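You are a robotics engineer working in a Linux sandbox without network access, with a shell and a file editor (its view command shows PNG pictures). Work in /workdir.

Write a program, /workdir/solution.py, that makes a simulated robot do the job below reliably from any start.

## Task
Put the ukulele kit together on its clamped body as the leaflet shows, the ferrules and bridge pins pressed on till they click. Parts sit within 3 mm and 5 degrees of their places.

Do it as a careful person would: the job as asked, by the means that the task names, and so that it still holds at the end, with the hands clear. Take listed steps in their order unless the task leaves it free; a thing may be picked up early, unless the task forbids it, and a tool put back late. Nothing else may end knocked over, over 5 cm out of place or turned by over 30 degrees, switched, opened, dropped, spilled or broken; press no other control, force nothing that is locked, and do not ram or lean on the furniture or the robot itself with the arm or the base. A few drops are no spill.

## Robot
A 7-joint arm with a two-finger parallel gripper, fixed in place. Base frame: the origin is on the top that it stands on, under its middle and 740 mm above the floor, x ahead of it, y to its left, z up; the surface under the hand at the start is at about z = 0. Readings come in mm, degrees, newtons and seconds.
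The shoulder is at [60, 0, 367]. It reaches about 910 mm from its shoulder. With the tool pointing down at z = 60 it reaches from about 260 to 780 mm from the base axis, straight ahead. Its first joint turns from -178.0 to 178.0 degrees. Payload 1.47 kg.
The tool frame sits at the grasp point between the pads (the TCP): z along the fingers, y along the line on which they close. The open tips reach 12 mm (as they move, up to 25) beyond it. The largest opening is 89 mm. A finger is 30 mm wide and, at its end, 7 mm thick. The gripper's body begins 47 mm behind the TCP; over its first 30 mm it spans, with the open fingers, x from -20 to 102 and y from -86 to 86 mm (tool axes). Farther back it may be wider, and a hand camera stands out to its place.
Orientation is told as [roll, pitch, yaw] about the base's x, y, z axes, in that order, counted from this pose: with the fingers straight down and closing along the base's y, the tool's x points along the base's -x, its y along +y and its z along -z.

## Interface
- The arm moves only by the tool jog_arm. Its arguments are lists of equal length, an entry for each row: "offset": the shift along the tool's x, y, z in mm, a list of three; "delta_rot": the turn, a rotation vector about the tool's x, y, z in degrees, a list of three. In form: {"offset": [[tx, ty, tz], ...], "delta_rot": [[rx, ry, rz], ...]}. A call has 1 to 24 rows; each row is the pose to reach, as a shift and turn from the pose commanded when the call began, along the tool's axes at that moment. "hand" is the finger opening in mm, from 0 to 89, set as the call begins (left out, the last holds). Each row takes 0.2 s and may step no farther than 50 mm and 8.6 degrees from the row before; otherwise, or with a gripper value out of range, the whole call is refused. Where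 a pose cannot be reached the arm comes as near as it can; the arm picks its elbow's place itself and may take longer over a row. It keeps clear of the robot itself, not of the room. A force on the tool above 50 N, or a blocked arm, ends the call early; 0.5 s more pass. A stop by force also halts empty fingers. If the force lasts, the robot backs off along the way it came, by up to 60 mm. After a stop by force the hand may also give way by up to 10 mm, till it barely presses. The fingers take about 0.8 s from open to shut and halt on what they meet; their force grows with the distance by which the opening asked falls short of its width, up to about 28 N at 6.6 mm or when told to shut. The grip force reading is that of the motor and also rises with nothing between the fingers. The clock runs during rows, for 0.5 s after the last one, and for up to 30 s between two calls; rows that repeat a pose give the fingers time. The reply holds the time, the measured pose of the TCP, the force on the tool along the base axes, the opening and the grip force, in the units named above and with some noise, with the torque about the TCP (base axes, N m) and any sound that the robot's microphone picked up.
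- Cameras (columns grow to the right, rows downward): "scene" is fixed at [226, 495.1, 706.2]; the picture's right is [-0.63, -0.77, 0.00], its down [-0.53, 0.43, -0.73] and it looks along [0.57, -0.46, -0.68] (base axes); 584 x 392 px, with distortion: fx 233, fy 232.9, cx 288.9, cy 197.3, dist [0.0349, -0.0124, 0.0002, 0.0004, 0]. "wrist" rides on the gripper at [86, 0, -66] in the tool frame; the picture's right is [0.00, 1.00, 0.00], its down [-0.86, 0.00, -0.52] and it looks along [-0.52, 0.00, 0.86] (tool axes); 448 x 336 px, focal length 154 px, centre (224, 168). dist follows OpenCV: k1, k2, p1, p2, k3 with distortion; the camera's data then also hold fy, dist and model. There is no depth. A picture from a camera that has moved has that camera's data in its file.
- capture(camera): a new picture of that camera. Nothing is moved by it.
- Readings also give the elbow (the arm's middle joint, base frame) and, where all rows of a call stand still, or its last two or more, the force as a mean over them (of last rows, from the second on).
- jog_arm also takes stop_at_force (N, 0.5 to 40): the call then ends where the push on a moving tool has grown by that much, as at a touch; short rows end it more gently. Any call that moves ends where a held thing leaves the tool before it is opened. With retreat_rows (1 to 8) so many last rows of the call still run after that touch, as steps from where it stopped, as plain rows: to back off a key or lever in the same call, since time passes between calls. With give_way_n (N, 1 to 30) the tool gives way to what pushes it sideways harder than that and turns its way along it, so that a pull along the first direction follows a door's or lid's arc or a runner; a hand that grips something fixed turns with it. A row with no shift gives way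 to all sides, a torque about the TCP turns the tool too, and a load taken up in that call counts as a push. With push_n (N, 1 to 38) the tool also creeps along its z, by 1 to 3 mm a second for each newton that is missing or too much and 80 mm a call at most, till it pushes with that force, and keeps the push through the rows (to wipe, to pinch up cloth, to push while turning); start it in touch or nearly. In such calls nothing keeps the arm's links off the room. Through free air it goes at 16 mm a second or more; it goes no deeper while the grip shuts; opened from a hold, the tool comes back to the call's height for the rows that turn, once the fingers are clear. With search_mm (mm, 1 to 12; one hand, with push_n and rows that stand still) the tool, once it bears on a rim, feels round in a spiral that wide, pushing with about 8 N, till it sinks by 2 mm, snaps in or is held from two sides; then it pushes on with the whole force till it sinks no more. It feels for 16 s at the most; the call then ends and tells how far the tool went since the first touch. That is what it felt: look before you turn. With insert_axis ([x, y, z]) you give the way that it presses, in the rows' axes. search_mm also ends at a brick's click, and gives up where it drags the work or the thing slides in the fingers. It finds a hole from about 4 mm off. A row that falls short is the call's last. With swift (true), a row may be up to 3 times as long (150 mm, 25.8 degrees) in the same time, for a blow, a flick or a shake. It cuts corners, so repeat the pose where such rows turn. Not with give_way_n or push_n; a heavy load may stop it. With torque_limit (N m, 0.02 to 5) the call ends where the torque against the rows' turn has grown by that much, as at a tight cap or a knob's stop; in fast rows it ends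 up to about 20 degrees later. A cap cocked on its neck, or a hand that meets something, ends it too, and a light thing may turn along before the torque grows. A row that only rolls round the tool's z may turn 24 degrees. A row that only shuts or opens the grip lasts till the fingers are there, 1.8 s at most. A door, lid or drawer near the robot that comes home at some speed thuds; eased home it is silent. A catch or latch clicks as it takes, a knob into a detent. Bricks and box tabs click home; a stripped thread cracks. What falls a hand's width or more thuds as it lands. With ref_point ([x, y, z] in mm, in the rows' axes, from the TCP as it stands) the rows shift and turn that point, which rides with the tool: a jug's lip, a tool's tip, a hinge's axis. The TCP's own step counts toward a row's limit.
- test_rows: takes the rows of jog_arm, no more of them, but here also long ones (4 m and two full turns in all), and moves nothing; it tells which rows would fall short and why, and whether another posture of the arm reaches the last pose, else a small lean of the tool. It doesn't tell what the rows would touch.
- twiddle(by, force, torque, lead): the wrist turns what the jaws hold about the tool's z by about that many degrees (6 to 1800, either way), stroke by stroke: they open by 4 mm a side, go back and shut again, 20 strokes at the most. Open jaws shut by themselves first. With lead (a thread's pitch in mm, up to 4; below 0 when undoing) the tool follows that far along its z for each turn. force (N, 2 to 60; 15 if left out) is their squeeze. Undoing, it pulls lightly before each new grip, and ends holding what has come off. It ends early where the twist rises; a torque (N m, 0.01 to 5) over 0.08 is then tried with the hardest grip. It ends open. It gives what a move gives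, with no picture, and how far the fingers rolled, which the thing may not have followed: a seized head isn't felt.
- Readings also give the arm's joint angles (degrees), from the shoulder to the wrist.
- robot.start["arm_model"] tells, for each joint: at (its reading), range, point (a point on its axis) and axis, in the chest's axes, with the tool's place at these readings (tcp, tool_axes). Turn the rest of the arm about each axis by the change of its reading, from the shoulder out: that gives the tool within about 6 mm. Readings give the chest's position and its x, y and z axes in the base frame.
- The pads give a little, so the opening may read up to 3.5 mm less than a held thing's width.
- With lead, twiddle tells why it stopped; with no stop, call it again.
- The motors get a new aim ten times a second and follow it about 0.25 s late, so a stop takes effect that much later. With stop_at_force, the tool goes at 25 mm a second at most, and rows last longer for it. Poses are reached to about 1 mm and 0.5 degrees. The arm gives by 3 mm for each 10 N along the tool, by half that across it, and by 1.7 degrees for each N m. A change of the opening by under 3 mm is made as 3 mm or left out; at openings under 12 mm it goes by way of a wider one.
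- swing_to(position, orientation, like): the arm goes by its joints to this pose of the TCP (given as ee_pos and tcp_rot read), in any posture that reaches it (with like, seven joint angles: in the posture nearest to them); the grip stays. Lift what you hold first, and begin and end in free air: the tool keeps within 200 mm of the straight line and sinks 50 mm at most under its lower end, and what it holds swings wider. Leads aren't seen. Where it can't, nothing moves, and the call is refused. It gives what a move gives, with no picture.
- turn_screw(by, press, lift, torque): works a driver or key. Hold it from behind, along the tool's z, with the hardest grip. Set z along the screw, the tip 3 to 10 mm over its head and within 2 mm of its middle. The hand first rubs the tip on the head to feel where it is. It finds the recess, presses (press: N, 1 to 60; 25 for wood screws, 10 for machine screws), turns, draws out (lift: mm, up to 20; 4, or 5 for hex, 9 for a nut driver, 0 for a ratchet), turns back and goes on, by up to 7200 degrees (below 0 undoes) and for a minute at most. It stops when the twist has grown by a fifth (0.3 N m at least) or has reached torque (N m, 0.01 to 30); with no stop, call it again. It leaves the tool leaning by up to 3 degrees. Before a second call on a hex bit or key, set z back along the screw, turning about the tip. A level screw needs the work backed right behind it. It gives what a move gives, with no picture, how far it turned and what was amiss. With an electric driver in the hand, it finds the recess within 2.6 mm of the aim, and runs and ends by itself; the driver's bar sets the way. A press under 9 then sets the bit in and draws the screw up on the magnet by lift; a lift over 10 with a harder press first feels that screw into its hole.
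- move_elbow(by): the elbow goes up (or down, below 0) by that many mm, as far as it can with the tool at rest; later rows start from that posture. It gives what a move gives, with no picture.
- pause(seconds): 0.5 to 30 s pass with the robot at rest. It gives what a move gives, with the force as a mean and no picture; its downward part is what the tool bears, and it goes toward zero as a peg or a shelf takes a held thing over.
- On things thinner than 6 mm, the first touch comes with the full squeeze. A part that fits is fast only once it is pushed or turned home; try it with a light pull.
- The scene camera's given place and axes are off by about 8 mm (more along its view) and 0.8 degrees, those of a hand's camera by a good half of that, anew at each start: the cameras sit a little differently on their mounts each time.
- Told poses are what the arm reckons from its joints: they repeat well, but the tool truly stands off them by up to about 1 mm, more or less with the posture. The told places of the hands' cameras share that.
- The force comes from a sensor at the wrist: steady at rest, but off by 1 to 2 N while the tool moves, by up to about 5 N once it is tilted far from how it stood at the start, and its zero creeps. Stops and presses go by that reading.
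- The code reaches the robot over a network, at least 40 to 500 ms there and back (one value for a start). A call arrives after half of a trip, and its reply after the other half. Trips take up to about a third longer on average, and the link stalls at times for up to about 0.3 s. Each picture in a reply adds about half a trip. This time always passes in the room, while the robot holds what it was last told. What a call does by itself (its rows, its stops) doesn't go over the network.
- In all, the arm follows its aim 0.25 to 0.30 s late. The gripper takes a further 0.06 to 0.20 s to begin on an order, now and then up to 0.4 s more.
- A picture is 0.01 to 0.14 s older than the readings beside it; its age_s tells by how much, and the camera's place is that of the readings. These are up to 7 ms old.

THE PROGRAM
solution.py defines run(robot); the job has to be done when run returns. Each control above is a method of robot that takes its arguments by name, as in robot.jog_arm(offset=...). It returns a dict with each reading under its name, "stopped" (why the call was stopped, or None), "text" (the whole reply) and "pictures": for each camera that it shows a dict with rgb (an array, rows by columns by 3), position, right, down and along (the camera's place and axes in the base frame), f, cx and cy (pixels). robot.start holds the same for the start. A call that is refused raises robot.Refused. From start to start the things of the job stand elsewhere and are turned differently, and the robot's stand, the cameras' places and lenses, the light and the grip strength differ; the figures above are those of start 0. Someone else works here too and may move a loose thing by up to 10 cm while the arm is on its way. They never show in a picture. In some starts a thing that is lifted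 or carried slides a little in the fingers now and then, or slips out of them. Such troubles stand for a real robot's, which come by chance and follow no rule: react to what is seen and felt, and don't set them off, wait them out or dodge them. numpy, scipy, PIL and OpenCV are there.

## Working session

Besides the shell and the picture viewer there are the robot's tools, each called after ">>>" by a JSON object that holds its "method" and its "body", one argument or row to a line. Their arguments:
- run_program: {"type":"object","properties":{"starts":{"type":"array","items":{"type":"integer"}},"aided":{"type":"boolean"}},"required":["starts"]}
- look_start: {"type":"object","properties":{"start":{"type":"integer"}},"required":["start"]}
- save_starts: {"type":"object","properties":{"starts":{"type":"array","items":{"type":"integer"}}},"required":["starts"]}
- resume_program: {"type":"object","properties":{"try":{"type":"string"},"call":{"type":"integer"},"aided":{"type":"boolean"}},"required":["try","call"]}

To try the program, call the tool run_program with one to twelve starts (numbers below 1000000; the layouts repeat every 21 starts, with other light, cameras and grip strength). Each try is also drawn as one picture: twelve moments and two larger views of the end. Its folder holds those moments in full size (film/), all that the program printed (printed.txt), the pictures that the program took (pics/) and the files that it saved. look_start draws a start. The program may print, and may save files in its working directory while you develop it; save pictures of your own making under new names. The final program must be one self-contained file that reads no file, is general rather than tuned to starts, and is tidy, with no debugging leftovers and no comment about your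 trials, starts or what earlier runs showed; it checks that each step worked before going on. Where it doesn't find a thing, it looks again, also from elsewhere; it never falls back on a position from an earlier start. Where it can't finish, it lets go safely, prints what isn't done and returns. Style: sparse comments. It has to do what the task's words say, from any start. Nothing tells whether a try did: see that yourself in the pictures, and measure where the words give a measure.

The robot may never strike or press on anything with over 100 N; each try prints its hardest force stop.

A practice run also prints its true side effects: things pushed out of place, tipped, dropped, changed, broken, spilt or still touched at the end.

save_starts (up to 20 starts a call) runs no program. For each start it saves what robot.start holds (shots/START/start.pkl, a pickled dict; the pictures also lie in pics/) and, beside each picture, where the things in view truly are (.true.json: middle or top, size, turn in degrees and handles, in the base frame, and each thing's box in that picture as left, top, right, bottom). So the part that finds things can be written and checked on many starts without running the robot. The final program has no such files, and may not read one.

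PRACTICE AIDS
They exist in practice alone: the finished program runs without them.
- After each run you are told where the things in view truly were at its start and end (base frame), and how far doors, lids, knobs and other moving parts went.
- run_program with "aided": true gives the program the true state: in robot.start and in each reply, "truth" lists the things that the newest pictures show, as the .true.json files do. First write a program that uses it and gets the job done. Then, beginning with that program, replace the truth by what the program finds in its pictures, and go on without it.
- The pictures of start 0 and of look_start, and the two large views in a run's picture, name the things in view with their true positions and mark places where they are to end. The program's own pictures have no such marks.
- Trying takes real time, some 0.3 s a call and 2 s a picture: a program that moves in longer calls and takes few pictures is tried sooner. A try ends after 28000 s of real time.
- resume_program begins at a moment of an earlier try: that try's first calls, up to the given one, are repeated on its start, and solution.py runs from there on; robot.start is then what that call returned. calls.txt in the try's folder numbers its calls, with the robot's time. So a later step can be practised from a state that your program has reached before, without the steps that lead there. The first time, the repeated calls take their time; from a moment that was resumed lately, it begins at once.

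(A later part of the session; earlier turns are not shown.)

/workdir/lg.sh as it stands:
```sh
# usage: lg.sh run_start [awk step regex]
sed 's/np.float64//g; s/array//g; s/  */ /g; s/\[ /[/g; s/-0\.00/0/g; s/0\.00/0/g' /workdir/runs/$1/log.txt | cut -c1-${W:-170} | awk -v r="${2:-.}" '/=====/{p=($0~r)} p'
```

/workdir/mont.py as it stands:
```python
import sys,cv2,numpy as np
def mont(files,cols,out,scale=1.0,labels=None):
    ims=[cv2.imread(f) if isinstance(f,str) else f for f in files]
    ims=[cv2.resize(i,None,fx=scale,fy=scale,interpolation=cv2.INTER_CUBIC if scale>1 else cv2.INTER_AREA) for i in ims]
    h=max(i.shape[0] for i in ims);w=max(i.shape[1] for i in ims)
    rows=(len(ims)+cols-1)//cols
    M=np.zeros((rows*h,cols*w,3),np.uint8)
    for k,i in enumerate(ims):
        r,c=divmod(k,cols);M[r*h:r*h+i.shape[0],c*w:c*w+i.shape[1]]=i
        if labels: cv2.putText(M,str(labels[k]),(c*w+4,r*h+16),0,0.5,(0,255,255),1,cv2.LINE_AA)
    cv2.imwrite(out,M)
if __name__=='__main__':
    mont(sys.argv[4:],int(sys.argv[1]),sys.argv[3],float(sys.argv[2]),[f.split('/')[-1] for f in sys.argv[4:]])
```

```bash
cd /workdir; cat src/p2_kit.py src/p2b_steps.py
```

```text
# ---------------------------------------------------------------- edge models of the kit

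EITHER, DARKER, LIGHTER = 0, 1, -1
# An edge sample lies between a face and a wall. It shows where just one of them is turned to the
# camera; a rim shows whenever its face does. A radius makes it the flank of a cylinder.
EDGE = np.dtype([("point", float, 3), ("along", float, 3), ("face", float, 3), ("wall", float, 3),
                 ("beyond", int), ("rim", bool), ("radius", float)])


def edges(point, along, wall, face=Z, beyond=EITHER, rim=False, radius=0.0):
    out = np.zeros(len(point), EDGE)
    for name, value in zip(EDGE.names, (point, along, face, wall, beyond, rim, radius)):
        out[name] = value
    return out


def join(*groups):
    return np.concatenate(groups)


def mirrored(*groups):
    half = join(*groups)
    other = half.copy()
    for name in ("point", "along", "face", "wall"):
        other[name][:, 1] *= -1
    return join(half, other)


def placed(pose, group):
    out = group.copy()
    out["point"] = apply(pose, group["point"])
    for name in ("along", "face", "wall"):
        out[name] = group[name] @ pose[:3, :3].T
    return out


def line(a, b, step):
    a, b = np.array(a, float), np.array(b, float)
    length = np.linalg.norm(b - a)
    end = min(0.3, 1.5 / length)
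    return a + np.outer(np.linspace(end, 1 - end, max(2, int(length / step))), b - a)


def path(corners, z=0.0, step=3.0, **kind):
    """Level edges with the part on their left."""
    out = []
    for a, b in zip(corners, corners[1:]):
        along = unit(np.array([b[0] - a[0], b[1] - a[1], 0.0]))
        out.append(edges(line((*a, z), (*b, z), step), along, np.cross(along, Z), **kind))
    return join(*out)


def oblong(x0, x1, half):
    return [(x0, -half), (x1, -half), (x1, half), (x0, half), (x0, -half)]


def disc(radius, count=24):
    angle = np.linspace(0, 2 * np.pi, count + 1)
    return radius * np.c_[np.cos(angle), np.sin(angle)]


def ring(x, y, z, radius, count, inward=False, **kind):
    out = np.c_[disc(1, count)[:-1], np.zeros(count)]
    return edges(out * radius + (x, y, z), np.cross(Z, out), -out if inward else out, **kind)


def hole(x, y, z, radius, count=12):
    return ring(x, y, z, radius, count, inward=True, beyond=DARKER, rim=True)


def flanks(x, y, heights, radius, **kind):
    points = [(x, y, z) for z in heights]
    return join(*(edges(points, Z, X, radius=side * radius, **kind) for side in (1, -1)))


def peg(x, y, heights, radius, count=12, **kind):
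    low, high = heights
    return join(ring(x, y, high, radius, count, **kind), ring(x, y, low, radius, count, face=-Z, **kind),
                flanks(x, y, np.linspace(low, high, 6)[1:-1], radius, **kind))


def lathe(profile, count=16):
    """The outline of a turned part; its (radius, z) profile runs from the top down."""
    profile = np.array(profile, float)
    normals = unit(np.diff(profile, axis=0))[:, ::-1] * (-1, 1)
    out = np.c_[disc(1, count)[:-1], np.zeros(count)]
    groups = [edges(out * r + Z * z, np.cross(Z, out), out * b[0] + Z * b[1], face=out * a[0] + Z * a[1])
              for (r, z), a, b in zip(profile[1:-1], normals, normals[1:])]
    for a, b, normal in zip(profile, profile[1:], normals):
        if normal[0] > 0.95:
            groups += [flanks(0, 0, [z], r) for r, z in np.linspace(a, b, int((a[1] - b[1]) / 1.5) + 2)[1:-1]]
    return join(*groups)


def block(half_x, half_y, height, step, **kind):
    corners = oblong(-half_x, half_x, half_y)
    uprights = [edges(line((x, y, 0), (x, y, -height), step), Z, np.sign(y) * Y, face=np.sign(x) * X, **kind)
                for x, y in corners[:4]]
    return join(path(corners, 0, step, **kind), path(corners, -height, step, face=-Z, **kind), *uprights)


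def body_outline():
    """Half of the soundboard's outline, from the tail to the mortise."""
    angles = [0, 8, 16, 25, 33, 41, 50, 60, 72, 85, 100, 115, 128, 138, 146, 153, 160, 167, 174, 180]
    radii = [117.4, 118.2, 119.9, 121.8, 121.5, 118.1, 110.0, 97.7, 79.8, 64.0, 55.6, 56.9, 68.3, 91.9,
             109.1, 117.2, 120.0, 120.1, 119.4, 118.9]
    angle = np.arange(0.5, 174, 1.5)
    radius = CubicSpline(angles, radii, bc_type="clamped")(angle)
    return np.c_[47 + radius * np.cos(np.radians(angle)), radius * np.sin(np.radians(angle))]


def both_sides(half):
    return np.r_[half, np.array(half)[::-1] * (1, -1)]


def body_edges():
    points = np.pad(body_outline(), ((0, 0), (0, 1)))
    along = unit(np.gradient(points, axis=0))
    return mirrored(edges(points, along, np.cross(along, Z), beyond=DARKER, rim=True))


def stud(x, y, heights):
    return box((x - 2.5, x + 2.5), (y - 2.5, y + 2.5), heights)


def body_boxes():
    corners = body_outline()[np.r_[0:115:7, 115]]
    boxes = [box((-71, 163), (-18, 18), (-66, 0)), box((-62, 155), (-49, 49), (-66, 0)),
             box((68, 140), (-66, 66), (-66, 0)), *(stud(107.1, y, (0, 6)) for y in (34, -34))]
    for side, (a, b) in itertools.product((1, -1), zip(corners, corners[1:])):
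        frame = at(a[0], side * a[1], 0, side * np.degrees(np.arctan2(*(b - a)[::-1])))
        boxes.append(box((0, np.linalg.norm(b - a)), (-side, side * 30), (-66, 0), frame))
    return boxes


# ---------------------------------------------------------------- the parts

# The pads meet the part at x, y and reach depth below its top. The camera is on the side of yaw, and the
# pads' middle lies aside of the part in that direction. A lean tips the camera up. If leans are
# given, the part is taken at the first; at a second it is let go, so that it tips over.
Grip = namedtuple("Grip", "x y depth yaw width aside cost leans", defaults=(0, 0, None))
# outline is the footprint for the coarse search and lies_at the height of the origin in the kit.
# The part is the same again after a turn of symmetry. Spare grips only serve to move it to a better place.
Part = namedtuple("Part", "name edges outline tone lies_at boxes symmetry grips spare", defaults=(360, (), ()))
ALL_ROUND = range(0, 360, 30)


def both_ways(x, y, depth, yaw, width, cost=0):
    return [Grip(x, y, depth, yaw + half, width, 0, cost) for half in (0, 180)]


MORTISE = mirrored(path([(-72.5, 7.42), (-55.02, 11.46), (-55.02, 0)], step=2, beyond=DARKER, rim=True))
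SOUND_HOLE = hole(0, 0, 0, 22.9, 40)
BODY_DOWELS = join(*(flanks(107.1, y, np.arange(1, 6, 0.7), 2.5) for y in (34, -34)))
BODY = Part("body", join(body_edges(), MORTISE, SOUND_HOLE), both_sides(body_outline()), "spruce", 65.7, body_boxes())
JIG = [box((-70, 177), (-91, 91), (-66, -56.7)), box((-375, -70), (-40, 40), (-66, -56.7)),
       box((8, 42), (-87, 87), (-66, -35)), box((-372, -350), (-32, 32), (-66, -18))]

POSTS = [(x, y) for x in (-263.6, -221.5) for y in (17.1, -17.1)]
NECK_DOWELS = (-26.3, -126.3)
HEAD_TOP, POST_TOP = -7.0, 8.2
HEAD_HALF = [(-185, 19), (-197.3, 28), (-287.5, 31), (-296.5, 23), (-296.5, 0)]
HEAD = join(mirrored(path(HEAD_HALF, HEAD_TOP, 2.5)),
            *(ring(x, y, POST_TOP, 2.25, 10, beyond=DARKER, rim=True) for x, y in POSTS))
SHAFT = join(mirrored(path([(0, 21.5), (-178, 17.4)])),
             *(peg(x, 0, (0, 3), 2.45, 16, beyond=DARKER) for x in NECK_DOWELS))
HEEL = mirrored(path([(17, 0), (17, 11), (0, 7), (0, 21.5)], step=2))
NECK = Part("neck", join(HEAD, SHAFT, HEEL), both_sides([(17, 11), (0, 7), (0, 21.5), (-178, 17.4)] + HEAD_HALF),
            "mahogany", 46.1,
            [box((0, 17), (-11, 11), (-40, 0)), box((-30, 0), (-21, 21), (-40, 0)),
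             box((-185, -30), (-19, 19), (-20, 0)), box((-297, -185), (-30, 30), (-20, HEAD_TOP)),
             *(box((x - 3, x + 14), (y * 1.7, y * 3), (-30, -11)) for x, y in POSTS),
             *(stud(x, y, (HEAD_TOP, POST_TOP)) for x, y in POSTS), *(stud(x, 0, (0, 3)) for x in NECK_DOWELS)],
            360, [Grip(-105, 0, 12, 0, 38.7), Grip(-105, 0, 12, 180, 38.7, cost=6)])
NECK_PINCH = both_ways(-160, 0, 10, 0, 35.6)

BOARD_CORNERS = [(-104.5, -17.5), (104.5, -22.4), (104.5, 22.4), (-104.5, 17.5), (-104.5, -17.5)]
BOARD_HOLES = join(hole(-58.6, 0, 0, 2.65, 16), hole(41.4, 0, 0, 2.65, 16))
FRETS = join(*(path([(x + 0.7 * side, -15 * side), (x + 0.7 * side, 15 * side)], 0.9, 6, beyond=DARKER, rim=True)
               for x in 240.5 - 345 * 2 ** (-np.arange(1, 16) / 12) for side in (1, -1)))
FRETBOARD = Part("fretboard", join(path(BOARD_CORNERS), BOARD_HOLES, FRETS), BOARD_CORNERS, "rosewood", 16.6,
                 [box((-104, 104), (-21, 21), (-4.5, 0))], 360, both_ways(-8.6, 0, 5.1, 0, 40),
                 both_ways(-55, 0, 5.1, 0, 37.5) + both_ways(55, 0, 5.1, 0, 42.5))

PIN_HOLES = [(7.0, y) for y in (21, 7, -7, -21)]
SLOT = path(oblong(-9.35, -5.6, 27.5)[::-1], step=2.5, beyond=DARKER, rim=True)
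BRIDGE = Part("bridge", join(path(oblong(-15, 15, 42)), hole(0, 34, 0, 2.77), hole(0, -34, 0, 2.77), SLOT,
                             *(hole(x, y, 0, 2.2, 10) for x, y in PIN_HOLES)),
              oblong(-15, 15, 42), "rosewood", 9.0, [box((-15, 15), (-42, 42), (-9, 0))],
              360, both_ways(0, 0, 7.5, 90, 29.5) + both_ways(0, 0, 7.5, 0, 84, 3),
              both_ways(0, 36, 8, 90, 29.5) + both_ways(0, -36, 8, 90, 29.5))

ROSETTE = Part("rosette", join(ring(0, 0, 0, 26.85, 60), ring(0, 0, -5, 26.85, 60, face=-Z)), disc(27), "maple",
               11.6, [box((-25, 25), (-10, 10), (-11.6, 0), at(yaw=yaw)) for yaw in range(0, 180, 45)],
               30, both_ways(0, 0, 5.2, 0, 53.8))

NUT = Part("nut", block(2.95, 17.45, 10.2, 1.5), oblong(-2.95, 2.95, 17.45), "bone", 10.2,
           [box((-3, 3), (-17.5, 17.5), (-10.2, 0))], 180, both_ways(0, 0, 5.2, 90, 5.9),
           both_ways(0, 12, 6, 90, 5.9) + both_ways(0, 0, 6, 0, 34.9))
SADDLE = Part("saddle", block(1.5, 26.9, 12, 1.5), oblong(-1.5, 1.5, 26.9), "bone", 12.0,
              [box((-1.5, 1.5), (-27, 27), (-12, 0))], 180,
              [Grip(0, 0, 6.3, 0, 53.8, -7), Grip(0, 0, 6.3, 180, 53.8, 7), *both_ways(0, 0, 6.3, 0, 53.8, 2)],
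              both_ways(0, 0, 7, 90, 3) + both_ways(0, 23, 6, 90, 3))
FERRULE_SHELL = join(lathe([(0, 0), (5.3, 0), (5.95, -1.2), (5.95, -7.5)], 20), lathe([(6.8, -8), (6.8, -9), (0, -9)], 20))
FERRULE = Part("ferrule", join(FERRULE_SHELL, hole(0, 0, 0, 3, 16)), disc(6.3), "brass", 9.0,
               [box((-6.2, 6.2), (-6.2, 6.2), (-9, 0))], 15, [Grip(0, 0, 6.8, yaw, 13.2) for yaw in ALL_ROUND])
PIN = Part("bridge pin", join(lathe([(0, 0), (2.9, 0), (4, -1.5), (4, -9)]), hole(0, 0, 0, 1.5, 8),
                              lathe([(2, -13), (2, -17.3), (1.4, -18.3), (0, -18.3)])),
           disc(4.15), "bone", 18.5, [box((-4, 4), (-4, 4), (-9.5, 0)), box((-1.5, 1.5), (-1.5, 1.5), (-18.5, -9.5))],
           15, [Grip(0, 0, 7, 90, 8.3, -8), Grip(0, 0, 7, 270, 8.3, 8)])

INSET = path(oblong(46, 108, 36), 3.3, beyond=LIGHTER)
HOLDER = Part("parts holder", join(path(oblong(-114, 114, 42)), INSET), oblong(-114, 114, 42), "beech", 13.0,
              [box((-114, 114), (-42, 42), (-13, 0)), box((46, 108), (-36, 36), (0, 3.3))])
IN_HOLDER = {"ferrule": [at(x, y, 9.1) for x in (-18, 18) for y in (20, -20)],
             "bridge pin": [at(x, y, 10.3) for x in (-58, -94) for y in (20, -20)],
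             "nut": [at(58, 0, 10.2)], "saddle": [at(96, 0, 12)]}
# The neck and the fretboard lie on rests, which stay behind.
RESTS = {"neck": [box((-305, 22), (-25, 25), (-46, -40)), box((-305, -255), (-25, 25), (-40, -18))],
         "fretboard": [box((-75, 75), (-16, 16), (-16.6, -4.6))]}


def middle_of(part):
    return np.r_[(np.min(part.outline, 0) + np.max(part.outline, 0)) / 2, 0]


def length_of(part):
    return np.ptp(part.outline, axis=0).max()


def depth_of(part):
    return max(np.abs(b.pose[2, :3]) @ b.half - b.pose[2, 3] for b in part.boxes)


def side_lie(part):
    """The upright part's frame as seen from the fallen one's, whose x runs from its top to its foot."""
    return at(-depth_of(part) / 2, 0, -np.max(part.outline, 0)[0]) @ turn(Y * -90)


def fallen(part, grips):
    thickness, width = np.ptp(part.outline, axis=0)
    height, boxes = depth_of(part), moved(side_lie(part), part.boxes)
    spare = (both_ways(boxes[0].pose[0, 3], 0, thickness - 0.4, 0, width)
             + both_ways(0, 0, thickness - 0.4, 90, height, 1))
    return Part(part.name, placed(side_lie(part), part.edges), oblong(-height / 2, height / 2, width / 2), part.tone,
                thickness, boxes, 180 if part.symmetry == 180 else 360, grips, spare)


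def corner_grips(x, depth, width):
    return [Grip(x, 0, depth, 0, width, 15, cost, (lean,)) for cost, lean in ((-8, 52), (-5, 46), (-2, 40))]


FALLEN = {lie.name: lie for lie in (
    fallen(FERRULE._replace(edges=FERRULE_SHELL),
           [Grip(0, 0, 11.8, 180, 13.2, -3, 0, (-16, 34)), Grip(0, 0, 11.8, 0, 13.2, 5, 1, (20, -30))]),
    fallen(PIN, [Grip(-6, 0, 7.9, 180, 8.3, 11.75)]),
    fallen(NUT, corner_grips(-2.6, 5.7, 34.9)),
    fallen(SADDLE, corner_grips(-3, 2.9, 53.8)))}
# A fallen pin swings upright about this point between the pads, while its shank bears on the body's side.
PIN_PIVOT, PIN_CONTACT = np.array([-6.25, 0, -4.15]), np.array([15, 0, 1])


def inverted(part, grips):
    over = at(z=-depth_of(part)) @ turn(X * 180)
    return part._replace(edges=placed(over, part.edges), boxes=moved(over, part.boxes), grips=grips,
                         spare=[grips[0]._replace(aside=0, leans=None)])


UPSIDE_DOWN = {lie.name: lie for lie in (
    inverted(FERRULE._replace(edges=join(FERRULE_SHELL, ring(0, 0, -9, 3, 16, inward=True, face=-Z, beyond=DARKER, rim=True))),
             [Grip(0, 0, 8.3, 0, 13.2, -6, 0, (-28, 38))]),
    inverted(PIN, [Grip(0, 0, 16, 0, 8.3, 8, 0, (0, 40))]))}


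def any_grips(part):
    """Grips that will do to move the part to a better place."""
    plain = [] if part is FALLEN.get(part.name) else [grip for grip in part.grips if not grip.leans]
    return [grip._replace(aside=aside, cost=grip.cost + abs(aside) / 10)
            for grip in [*plain[:2 if part.symmetry < 30 else None], *part.spare] for aside in (0, 11, -11)]


def body_rims():
    """Frames on the soundboard's edge where it bulges most, with x pointing outwards."""
    points = body_outline()
    along = np.gradient(points, axis=0)
    rims = [(*points[k], np.degrees(np.arctan2(-along[k, 0], along[k, 1]))) for k in np.r_[2:43:4, 90:103:4]]
    return [at(x, side * y, 0, side * yaw) for x, y, yaw in rims for side in (1, -1)]


def tool_for(grip, lean=0.0):
    """The tool's pose in the part's frame, and how far the pads' lower corner lies below the pinch."""
    tool = at(yaw=grip.yaw + 180) @ turn(Y * lean) @ DOWN
    tip = tip_depth(grip.width)
    along = -grip.aside if grip.aside else -np.clip(0.8 * lean, -10, 10)
    tool[:3, 3] = np.array([grip.x, grip.y, 0]) - apply(tool, (along, 0, tip))
    overhang = -apply(tool, [(15, 0, tip), (-15, 0, tip)])[:, 2].min()
    return at(z=overhang - grip.depth) @ tool, overhang


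# ---------------------------------------------------------------- the leaflet's steps

# The seat is told in the frame of the base, where the socket's edges show it. The part meets the base
# at entry above the seat, and is in once it is below loose. peek is the tool's shift that bares the
# socket, and rim the one that puts the part beside it. With presses the fingertips push it home.
Step = namedtuple("Step", "name part base seat socket entry loose peek rim presses clicks", defaults=(False,))


def leaflet():
    steps = [Step("neck", NECK, "body", at(-72.6), BODY.edges, 40, 6, (40, 55), None, both_ways(-4, 0, 0, 0, 0))]
    for k, (x, y) in enumerate(POSTS):
        steps.append(Step(f"ferrule {k + 1}", FERRULE, "neck", at(x, y, HEAD_TOP + 9), HEAD, POST_TOP - HEAD_TOP, 7,
                          (-60, 0), (0, 5), [Grip(0, 0, 0, yaw, 9) for yaw in ALL_ROUND], True))
    steps += [
        Step("fretboard", FRETBOARD, "neck", at(-67.7, 0, 4.5), NECK.edges, 4, 2.2, (0, 50), None,
             both_ways(-8.6, 0, -1.2, 0, 0)),
        Step("nut", NUT, "fretboard", at(-107.7, 0, 5.7), FRETBOARD.edges, 4.5, 2.8, (-60, 0), (0, 5),
             both_ways(0, 0, 0, 90, 0)),
        Step("rosette", ROSETTE, "body", at(0, 0, 5), BODY.edges, 6.6, 5, (-70, 0), (0, 5), both_ways(0, 0, 0, 0, 0)),
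        Step("bridge", BRIDGE, "body", at(107.1, 0, 9), join(BODY.edges, BODY_DOWELS), 8, 3, (0, 40), None,
             both_ways(0, 0, 0, 90, 0))]
    for k, (x, y) in enumerate(PIN_HOLES):
        steps.append(Step(f"bridge pin {k + 1}", PIN, "bridge", at(x, y, 9.5), BRIDGE.edges, 9, 7.3, (-60, 0), (0, 5),
                          [grip._replace(depth=0, width=0) for grip in PIN.grips], True))
    steps.append(Step("saddle", SADDLE, "bridge", at(-7.47, 0, 6.5), BRIDGE.edges, 5.5, 3.7, (-60, 0), (6, 0),
                      both_ways(-2, 0, 0, 90, 0)))
    return steps
```

```bash
cd /workdir; W=170 sh lg.sh 029_start79 '= neck' | head -120; cat runs/029_start79/printed.txt | head -30
```

```text
===== neck 46.4
spot neck ((1.7), ([507.67, -395.49, 45.96]), -176, 0)
choose 1.84 (-105, 0, 12, 0, 38.7, 0, 0, None) 0 [-35.00 675.00 58.00 39.00 0 0] [-31.00 544.00 78.00 31.00 0 0] 
source 0.93 0.81 623 [0.07 -0.46 0.40 0 0 -0.05] [507.57 -395.03 46.35]
at [0.34 -0.43 -0.13 0.10 -0.20 0.28] [0 0.20 -0.30]
closed 38.9 27.7 [-0.10 0.20 -0.20]
in hand 0.88 303 [-0.08 0.02 0.03 0.06 0.07 -0.21]
in hand 0.89 302 [-0.02 -0.01 -0.03 -0.11 0.07 0.15]
socket 1.0 84 [0.09 0.17 0.33] [0.07 -0.14 0.10 -0.03 0 0.03]
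settled (0, 0) [0.16 -0.30 -0.15 -0.06 -0.23 0.19]
in hand 0.89 300 [0.94 0.02 0.22 0 3.74 0.11]
down [0.16 -0.80 40.06 -0.38 -3.77 -0.39] [0 0.30 0.50]
in hand 0.88 300 [1.23 -0.02 0.38 0.08 4.80 -0.01]
down [0.07 -1.55 40.45 0.38 -4.77 -0.22] [0.30 0 0.20]
in hand 0.81 288 [0 -0.05 3.87 0.04 5.39 0.08]
down [-4.76 -0.43 39.52 -0.05 -5.26 0.13] [-0.20 0 0.50]
in hand 0.82 288 [-0.03 0.01 0.10 0.07 0.05 -0.15]
settled (-1.1, 0) [-1.21 0.05 -0.20 -0.17 -0.11 -0.19]
in hand 0.9 286 [1.91 -0.03 -3.24 -0.11 2.94 0.28]
down [3.46 0.81 40.04 -0.28 -2.86 0.32] [-0.10 0.10 0.50]
in hand 0.87 284 [1.05 0.05 0.32 0.16 4.82 -0.08]
down [3.14 -0.06 39.92 0.23 -4.97 -0.25] [-0.70 0.10 1.70]
in hand 0.8 287 [0.68 -0.01 0.05 -0.10 4.41 0.22]
down [3.32 0.11 39.89 -0.30 -4.58 -0.14] [-0.80 0.10 1.80]
in hand 0.84 286 [-0.01 -0.04 -0.07 0.01 0.06 -0.03]
settled (1.1, 0) [1.15 0.04 -0.03 -0.09 -0.34 -0.11]
in hand 0.75 288 [0.21 0.04 0.12 0 1.15 -0.02]
down [-0.47 0.17 39.81 0.28 -0.99 0] [-2.70 1.20 0.50]
in hand 0.78 290 [0.81 -0.07 -0.23 -0.12 4.58 0.58]
down [0.10 -0.25 40 -0.77 -4.77 -0.13] [-0.80 0.50 2.20]
in hand 0.28 288 [-0.35 -0.03 -0.23 -0.28 0.15 0.67]
down [-0.69 0.14 31.42 0.07 0.13 -0.13] [0.10 -0.10 0.80]
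in hand 0.73 247 [-1.42 -0.01 1.90 -0.09 7.91 -0.36]
down [-3.47 0.75 42.09 0.25 -7.68 0.29] [-1.10 -0.80 2.40]
in hand 0.57 247 [0.23 -0.14 0.46 0.11 -0.07 0.11]
settled (0, 1.1) [-0.16 -1.28 -0.08 0.05 -0.21 -0.13]
in hand 0.66 146 [5.31 -0.26 -5.09 0.56 7.98 -0.41]
down [4.55 -0.91 48.10 0.31 -7.78 -0.76] [-0.10 -0.20 0]
in hand 0.03 146 [-0.74 -0.07 0.02 -0.16 -0.20 -0.74]
down [4.06 0.07 40.90 0.21 -0.28 0.43] [1.40 2.10 0.20]
in hand 0.1 146 [-0.16 -0.07 -0.07 0.02 -0.20 0.42]
down [3.51 1.18 33.88 0.07 -0.08 0.28] [-1.30 2.50 1.50]
 !! short ((3.441598950328857), (0.6790684349639586)) [-39.0, 27.5, 1.2, 127.6, 119.8, 31.5, 27.8] [4.40 -3.70 -0.20]
in hand 0.2 146 [0.75 -0.43 -0.09 0.31 -0.79 -1.60]
down [1.42 1.88 26.08 0.19 0.52 -0.17] [-4.30 3.50 2.10]
in hand 0.21 146 [0.50 0.27 0.04 0.12 0.15 0.93]
down [0.25 2.44 19.06 -0.27 0.71 -0.05] [-3.70 3.10 4.80]
in hand 0.33 146 [1.04 0.79 0.10 -0.49 0.41 2.46]
down [0.28 2.35 18.22 0.06 0.32 0.08] [0.10 0 1.10]
in hand 0.19 146 [0.49 0.72 0.07 -0.62 0.24 -0.66]
settled (0, -1.1) [0.11 0.90 -0.42 0 0.22 0.05]
in hand 0.28 60 [0.45 0.77 0.03 -0.70 0.74 0.09]
down [0.35 0.36 34.94 -0.13 -0.19 0] [-0.10 0 0.20]
in hand 0.25 60 [0.81 0.79 0.13 -1.04 0.74 0.19]
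down [-0.35 0.16 26.64 -0.13 -0.19 0] [-0.10 -0.10 0.20]
in hand 0.25 146 [0.63 0.38 -0.04 -0.30 -0.18 0.04]
down [0.15 0.75 19.04 0.13 0.12 0] [-0.10 -0.10 1.20]
in hand 0.28 146 [0.65 0.57 0.13 0.01 0.48 0.39]
down [0.22 0.75 18.48 0.20 0.22 -0.07] [0.20 -0.30 1.80]
in hand 0.31 146 [0.55 0.50 -0.02 -0.31 0.10 0.71]
down [0.29 0.92 17.91 0.20 0.32 0.03] [0.10 0.30 1.30]
in hand 0.29 146 [0.64 0.42 0.02 -0.15 0.14 0.08]
settled (0, 0) [0 0.08 -0.33 -0.13 -0.39 0]
in hand 0.37 146 [1.02 0.65 0.20 -0.33 0.39 0.72]
down [-0.18 0.03 34.39 -0.27 0.21 -0.05] [-0.30 0.10 -0.20]
in hand 0.21 146 [0.99 0.65 0 -0.34 0.44 2.57]
down [-0.63 -0.18 26.60 0.14 -0.28 0.10] [-0.70 0.20 0.80]
in hand 0.31 146 [0.67 0.47 -0.07 -0.25 -0.02 0.24]
down [-0.92 0.11 24.81 0.20 0.02 0.03] [-0.10 0.20 1.70]
in hand 0.23 146 [0.08 0.35 0.09 0.11 -0.29 2.66]
down [-0.52 0.26 24.32 -0.20 0.31 0.08] [-0.10 -0.20 1.80]
in hand 0.29 146 [0.55 0.34 -0.05 -0.38 -0.22 2.83]
down [-0.05 0.13 24.05 -0.14 0.41 0.10] [-0.10 0.10 1.80]
in hand 0.1 60 [-0.13 -0.04 -0.04 -0.19 0.20 -0.06]
settled (-2.2, 0) [-2.10 0.07 0.27 0.14 -0.38 -0.30]
in hand 0.36 146 [-0.76 -0.24 0.05 0.18 -0.86 -0.50]
down [0.04 0.67 34.65 0 0.12 0.15] [0.10 0 -0.30]
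in hand 0.12 146 [0.38 0.27 -0.02 0.26 -0.36 -1.58]
down [0.08 0.87 26.61 0 0.02 0.15] [0.30 0.10 -0.10]
in hand 0.25 146 [1.09 -0.16 -0.01 0.14 0.65 0.28]
down [0.34 0.35 24.74 -0.06 -0.19 0.03] [-0.20 0.30 0.80]
in hand 0.09 146 [0.28 0.07 0.07 -0.03 0.24 0.57]
down [0.87 0.18 25.11 -0.13 -0.29 0] [-0.10 0.40 1.70]
in hand 0.18 60 [0.97 -0.39 -0.06 -0.11 1.10 -0.03]
down [0.51 0.54 24.67 0.14 -0.08 0.10] [0 0.30 1.90]
in hand 0.33 146 [0.61 -0.15 0.05 0.12 0.34 0.31]
settled (2.2, 0) [2.28 -0.03 -0.09 0.13 0.02 0]
in hand 0.27 146 [1.29 0.49 -0.06 0.01 -0.04 1.85]
down [-0.75 -0.37 34.34 0.13 0.12 0] [0 0.10 -0.30]
in hand 0.25 146 [1.15 0.46 -0.03 0.14 0.12 2.13]
down [-0.45 0.03 26.04 0.13 0.12 0] [0 0.10 -0.30]
in hand 0.13 60 [0 0.04 0.01 -0.17 0.42 -0.21]
down [-1.12 0.03 24.21 0.13 0.32 0] [-0.20 -0.80 1.70]
in hand 0.4 146 [0.33 -0.31 0.16 0.46 0.02 3.32]
down [-0.22 -0.06 24.91 -0.13 0.01 0] [0.10 0.10 1.30]
in hand 0.38 146 [0.89 0.23 0.05 -0.34 0.16 3.62]
down [-0.69 0.24 24.98 -0.13 -0.09 0] [0 0 1.90]
in hand 0.19 146 [1.10 0.14 0.03 -0.21 0.57 0.95]
settled (-1.3, 1.5) [-1.43 -1.39 0.41 -0.20 -0.29 -0.03]
in hand 0.27 146 [1.25 0.40 0.09 -0.56 0.53 0.93]
down [-0.53 -0.01 35.41 0.07 0.02 -0.02] [0.20 -0.10 -0.20]
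in hand 0.27 146 [0.95 0.38 0.01 -0.52 -0.17 2.12]
down [0.07 -0.40 27.11 0.07 0.02 -0.02] [0.10 0.10 -0.20]
in hand 0.13 146 [1.27 -0.60 -0.06 0.62 0.16 0.74]
down [-0.70 0.16 24.38 0.13 0.22 0] [0.40 -0.10 1.90]
in hand 0.32 146 [1.13 -0.02 -0.12 0.15 -0.03 1.32]
down [-0.23 0.15 24.21 0.26 0.32 0.15] [-0.90 0.30 2.30]
in hand 0.14 146 [-0.37 0.03 -0.01 -0.01 -1.01 0.14]
down [-0.10 -0.18 24.39 -0.33 0.21 -0.18] [0.40 0 1.10]
in hand 0.34 146 [0.13 0.18 -0.11 -0.24 0.09 0.31]
settled (1.3, -1.5) [1.26 1.68 0.30 0.01 -0.58 -0.15]
in hand 0.36 146 [0.53 0.49 -0.02 -0.45 -0.12 -0.49]
down [-0.01 -0.72 34.71 -0.13 0.01 -0.10] [-0.10 0.30 -0.10]
in hand 0.34 146 [-0.69 0.19 0.09 -0.26 -0.17 2.48]
down [-0.11 -0.81 26.81 -0.13 0.01 -0.10] [0.20 0.20 -0.10]
in hand 0.24 146 [-0.66 -0.11 0.05 0.08 -0.71 -0.62]
down [-0.98 0.66 24.18 0.33 0.22 0.28] [-0.90 -0.40 1.50]
in hand 0.38 146 [0.80 0.56 -0.02 -0.18 0.03 -0.65]
down [-0.91 0.20 24.41 0.13 0.02 0.10] [0 -0.40 1.70]
in hand 0.42 146 [0.89 0.39 0.18 -0.33 0.33 -0.48]
neck - the neck would not go in
neck - the neck is not where it was
neck - the neck is not where it was
neck - the neck is not where it was
neck - the neck is not where it was
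Stopped: the neck is not where it was.
Not done: neck, ferrule 1, ferrule 2, ferrule 3, ferrule 4, fretboard, nut, rosette, bridge, bridge pin 1, bridge pin 2, bridge pin 3, bridge pin 4, saddle.
```

```bash
cd /workdir; cat ol.py; cat dev_tail.py; ls runs/029_start79 | head -50; W=200 sh lg.sh 029_start79 . | head -3; head -30 runs/029_start79/log.txt | cut -c1-200
```

```text
# offline helpers
import pickle,glob,sys
exec(''.join(open('/workdir/src/'+f+'.py').read() for f in 'p1_base p2_kit p2b_steps p3_vision p4_arm p5_job p6_job'.split()))
from mont import mont
np.set_printoptions(suppress=True,precision=2,linewidth=200)
HE={'005_start3':[-1.93,-2.5,1.63,.08,-.11,-.4],'004_start3':[-1.93,-2.5,1.63,.08,-.11,-.4],'006_start18':[1.06,1.43,-.77,-.05,-.03,.05]}
def old(run,pat):
    out=[]
    for f in sorted(glob.glob(f'/workdir/runs/{run}/{pat}.pkl')):
        x=pickle.load(open(f,'rb')); v=View(x['pic'],twist(HE[run])); v.name=f.split('/')[-1][:-4]
        T=at(*x['ee']); T[:3,:3]=Rotation.from_euler('xyz',x['rot'],degrees=True).as_matrix(); v.tool=T@DOWN
        v.blockers=moved(v.tool,grown(hand_boxes(89),1.5)); out.append(v)
    return out
def ortho(v,frame,xr,yr,s,ticks=0,gain=1):
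    xs=np.arange(xr[0],xr[1],1/s);ys=np.arange(yr[1],yr[0],-1/s)
    g=apply(frame,np.stack(np.meshgrid(xs,ys,[0.]),-1)[:,:,0])
    uv=v.pixels(apply(inv(v.pose),g)).astype(np.float32)
    im=cv2.remap(v.rgb[:,:,::-1].astype(np.uint8),uv[...,0],uv[...,1],cv2.INTER_CUBIC)
    if gain!=1: im=(255*(im/255.)**(1/gain)).astype(np.uint8)
    if ticks:
        for x in range(int(np.ceil(xr[0]/ticks))*ticks,int(xr[1]),ticks):
            for y in range(int(np.ceil(yr[0]/ticks))*ticks,int(yr[1]),ticks):
                cv2.circle(im,(int(round((x-xr[0])*s)),int(round((yr[1]-y)*s))),1,(0,255,0),-1)
    return im
def overlay(v,items,s=4,crop=None,gain=1):
    im=cv2.resize(v.rgb[:,:,::-1].astype(np.uint8),None,fx=s,fy=s,interpolation=cv2.INTER_CUBIC)
    if gain!=1: im=(255*(im/255.)**(1/gain)).astype(np.uint8)
    allp=[]
    for group,pose in items:
        m=v.match(group,pose,2)
        if m is None: continue
        uv=v.pixels(apply(inv(v.pose)@pose,m.point)); allp.append(uv)
        for p,e,w in zip(uv,m.error,m.weight):
            cv2.circle(im,tuple(int(round(c*16)) for c in (p+.5)*s-.5),16,(0,255,0) if abs(e)<.8 and w>.35 else (0,0,255),-1,cv2.LINE_AA,4)
    if crop is not None:
        if np.isscalar(crop): crop=(crop,crop)
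        if len(crop)==2:
            a=np.concatenate(allp) if allp else np.array([[224,168]]); c=(a.min(0)+a.max(0))/2; crop=(c[0]-crop[0]/2,c[1]-crop[1]/2,*crop)
        x,y,w,h=[int(k) for k in crop]; x=int(np.clip(x,0,448-w)); y=int(np.clip(y,0,336-h)); im=im[y*s:(y+h)*s,x*s:(x+w)*s]
    return im
def kept(run,name,k=-1):
    f=sorted(glob.glob(f'/workdir/runs/{run}/k*_{name}.pkl'))[k]; d=pickle.load(open(f,'rb')); vs=[]
    for x in d['views']:
        v=View.__new__(View); v.__dict__.update(x); v.rgb=v.rgb.astype(np.float32); v.light=(v.rgb/255)**2.2; v.tones={}; v.blockers=[Box(*b) for b in v.blockers]; v.hand=[Box(*b) for b in x.get('hand',[])]; vs.append(v)
    d['views']=vs; return d
def delta(a,b):
    d=inv(a)@b; return np.r_[d[:3,3],rotvec_of(d)]
def note(*a): print(*a)
def keep(*a,**k): pass

def truth_near(p): return None
DEV={}


import pickle, time
np.set_printoptions(suppress=True, precision=2, linewidth=220, floatmode="fixed")
_kept = [0]
DEV = {}
_log = open('log.txt', 'w')
def note(*a):
    print(*[round(float(x), 2) if isinstance(x, (float, np.floating)) else x for x in a], flush=True, file=_log)
def delta(a, b):
    d = inv(a) @ b
    return np.r_[d[:3, 3], rotvec_of(d)]
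def keep(name, views, **more):
    out = []
    for v in views:
        d = {k: x for k, x in v.__dict__.items() if k not in ("light", "rgb", "blockers", "hand", "tones")}
        d["rgb"] = v.rgb.astype(np.uint8); d["blockers"] = [tuple(b) for b in v.blockers]; d["hand"] = [tuple(b) for b in v.hand]
        out.append(d)
    _kept[0] += 1
    pickle.dump(dict(views=out, **more), open(f"k{_kept[0]:03d}_{name.replace(' ', '')}.pkl", "wb"))
def truth_in_hand(arm, held):
    t = _last.get("truth") or []
    if isinstance(t, dict): t = t.get("things", t)
    p = (arm.pose @ held)[:3, 3]
    near = [x for x in t if np.linalg.norm(np.array(x.get("centre", (0, 0, 0))) - p) < 25]
    return [(x["name"], apply(inv(arm.pose), x["centre"]), x.get("tilt"), x.get("foot_top_z")) for x in near], held[:3, 3]
_last = {}
_listen = Arm.listen
def _l(self, reading):
    if reading.get("pictures"): _last.update(reading)
    return _listen(self, reading)
Arm.listen = _l
DROPS = {}
_rng = np.random.default_rng(int(time.time() * 1000) % 100000)
_pick = Job.pick
def _p(self, name, choice):
    part = self.thing(name)[0]
    _pick(self, name, choice)
    force_drop(self, name, part, DROPS.pop(name, None))
def force_drop(self, name, part, mode):
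    arm = self.arm
    if mode == "tumble":
        grid = apply(self.body, [(x, y, -60) for x in range(-450, 401, 20) for y in range(-150, 100, 20)])
        rad = np.hypot(*(grid - SHOULDER)[:, :2].T)
        k = np.argmax(np.where(abs(rad - 450) < 130, box_distance(self.obstacles(), grid), -1))
        tilt = turn(X * 30) if part is NUT else turn(Y * 32)
        self.visit([(0, at(*grid[k][:2], 95, yaw) @ tilt @ DOWN) for yaw in range(0, 360, 20)], 5)
    elif mode == "carry":
        goal = at(z=40) @ self.seat([s for s in leaflet() if s.name == name][0]) @ inv(self.held)
        rows = arcs(arm.route(goal, self.obstacles(), self.points()))
        k = int(_rng.uniform(0, 0.9) * len(rows))
        arm.jog(rows[:k + 1])
    if mode:
        note("DEV drop", mode, arm.pose[:3, 3])
        arm.grasp = None; arm.fingers(min(89, arm.width + 6)); arm.grasp = 200; arm.wait()
Job.pick = _p
def truth_near(p):
    t = _last.get("truth") or []
    return [(x["name"], x["centre"], x.get("yaw"), x.get("tilt")) for x in t if np.linalg.norm(np.array(x.get("centre", (0, 0, 0))) - p) < 32 and x["name"][:4] in ("bras", "brid", "bone")]
calls.txt
film
film.png
k001_neck_src.pkl
k002_neck_hand.pkl
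k003_neck_hand.pkl
k004_neck_sock.pkl
k005_neck_hand.pkl
k006_neck_hand.pkl
k007_neck_hand.pkl
k008_neck_hand.pkl
k009_neck_hand.pkl
k010_neck_hand.pkl
k011_neck_hand.pkl
k012_neck_hand.pkl
k013_neck_hand.pkl
k014_neck_hand.pkl
k015_neck_hand.pkl
k016_neck_hand.pkl
k017_neck_hand.pkl
k018_neck_hand.pkl
k019_neck_hand.pkl
k020_neck_hand.pkl
k021_neck_hand.pkl
k022_neck_hand.pkl
k023_neck_hand.pkl
k024_neck_hand.pkl
k025_neck_hand.pkl
k026_neck_hand.pkl
k027_neck_hand.pkl
k028_neck_hand.pkl
k029_neck_hand.pkl
k030_neck_hand.pkl
k031_neck_hand.pkl
k032_neck_hand.pkl
k033_neck_hand.pkl
k034_neck_hand.pkl
k035_neck_hand.pkl
k036_neck_hand.pkl
k037_neck_hand.pkl
k038_neck_hand.pkl
k039_neck_hand.pkl
k040_neck_hand.pkl
k041_neck_hand.pkl
k042_neck_hand.pkl
k043_neck_hand.pkl
k044_neck_hand.pkl
k045_neck_hand.pkl
k046_neck_hand.pkl
k047_neck_hand.pkl
===== room 46.4
choose 0.03 (-55, 0, 5.1, 180, 37.5, 0, 0.0, None) 0 [-10 499.00 37.00 194.00 0 0] True 
choose 0.13 (0, 0, 5.2, 180, 53.8, 0, 0.0, None) 300 [-15.00 644.00 28.00 129.00 0 0] True 
  straighten 0 [ -19.00  -14.00  -39.00  157.00   32.00   30.00 -102.00] [ -19.00  -14.00  -39.00  157.00   32.00   30.00 -102.00]
calibrated 1.0 [ 2.35 -4.42 -0.16 -0.01 -0.18  0.44] [ 348.05 -280.27   65.91] 179.95
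  straighten 0 [ -49.00  -28.00  -48.00  143.00  -11.00   61.00 -107.00] [ -90.00  -19.00  -10.00  144.00    9.00   61.00 -124.00]
spot neck (np.float64(1.7), array([ 508.93, -396.09,   44.90]), -176, 0)
spot fretboard (np.float64(1.69), array([495.39, -93.97,  17.74]), -177, 0)
spot bridge (np.float64(1.85), array([733.60, -53.52,   9.09]), -57, 0)
spot rosette (np.float64(1.85), array([ 681.78, -166.86,   11.34]), 174, 0)
spot parts holder (np.float64(1.72), array([  67.25, -380.74,   12.84]), -66, 0)
===== room 46.4
choose 0.03 (-55, 0, 5.1, 180, 37.5, 0, 0.0, None) 0 [-10.00 499.00  37.00 194.00   0.00  -0.00] True 
choose 0.13 (0, 0, 5.2, 180, 53.8, 0, 0.0, None) 300 [-15.00 644.00  28.00 129.00  -0.00  -0.00] True 
choose 0.09 (0, 0, 7.5, 90, 29.5, 0, 0.0, None) 0 [ -5.00 676.00  27.00 217.00   0.00  -0.00] True 
===== neck 46.4
spot neck (np.float64(1.7), array([ 507.67, -395.49,   45.96]), -176, 0)
choose 1.84 (-105, 0, 12, 0, 38.7, 0, 0, None) 0 [-35.00 675.00  58.00  39.00   0.00  -0.00] [-31.00 544.00  78.00  31.00  -0.00  -0.00] 
source 0.93 0.81 623 [ 0.07 -0.46  0.40  0.00  0.00 -0.05] [ 507.57 -395.03   46.35]
at [ 0.34 -0.43 -0.13  0.10 -0.20  0.28] [ 0.00  0.20 -0.30]
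closed 38.9 27.7 [-0.10  0.20 -0.20]
in hand 0.88 303 [-0.08  0.02  0.03  0.06  0.07 -0.21]
in hand 0.89 302 [-0.02 -0.01 -0.03 -0.11  0.07  0.15]
socket 1.0 84 [0.09 0.17 0.33] [ 0.07 -0.14  0.10 -0.03 -0.00  0.03]
settled (0, 0) [ 0.16 -0.30 -0.15 -0.06 -0.23  0.19]
in hand 0.89 300 [ 0.94  0.02  0.22 -0.00  3.74  0.11]
down [ 0.16 -0.80 40.06 -0.38 -3.77 -0.39] [-0.00  0.30  0.50]
in hand 0.88 300 [ 1.23 -0.02  0.38  0.08  4.80 -0.01]
down [ 0.07 -1.55 40.45  0.38 -4.77 -0.22] [0.30 0.00 0.20]
in hand 0.81 288 [ 0.00 -0.05  3.87  0.04  5.39  0.08]
down [-4.76 -0.43 39.52 -0.05 -5.26  0.13] [-0.20 -0.00  0.50]
in hand 0.82 288 [-0.03  0.01  0.10  0.07  0.05 -0.15]
settled (-1.1, 0) [-1.21  0.05 -0.20 -0.17 -0.11 -0.19]
```

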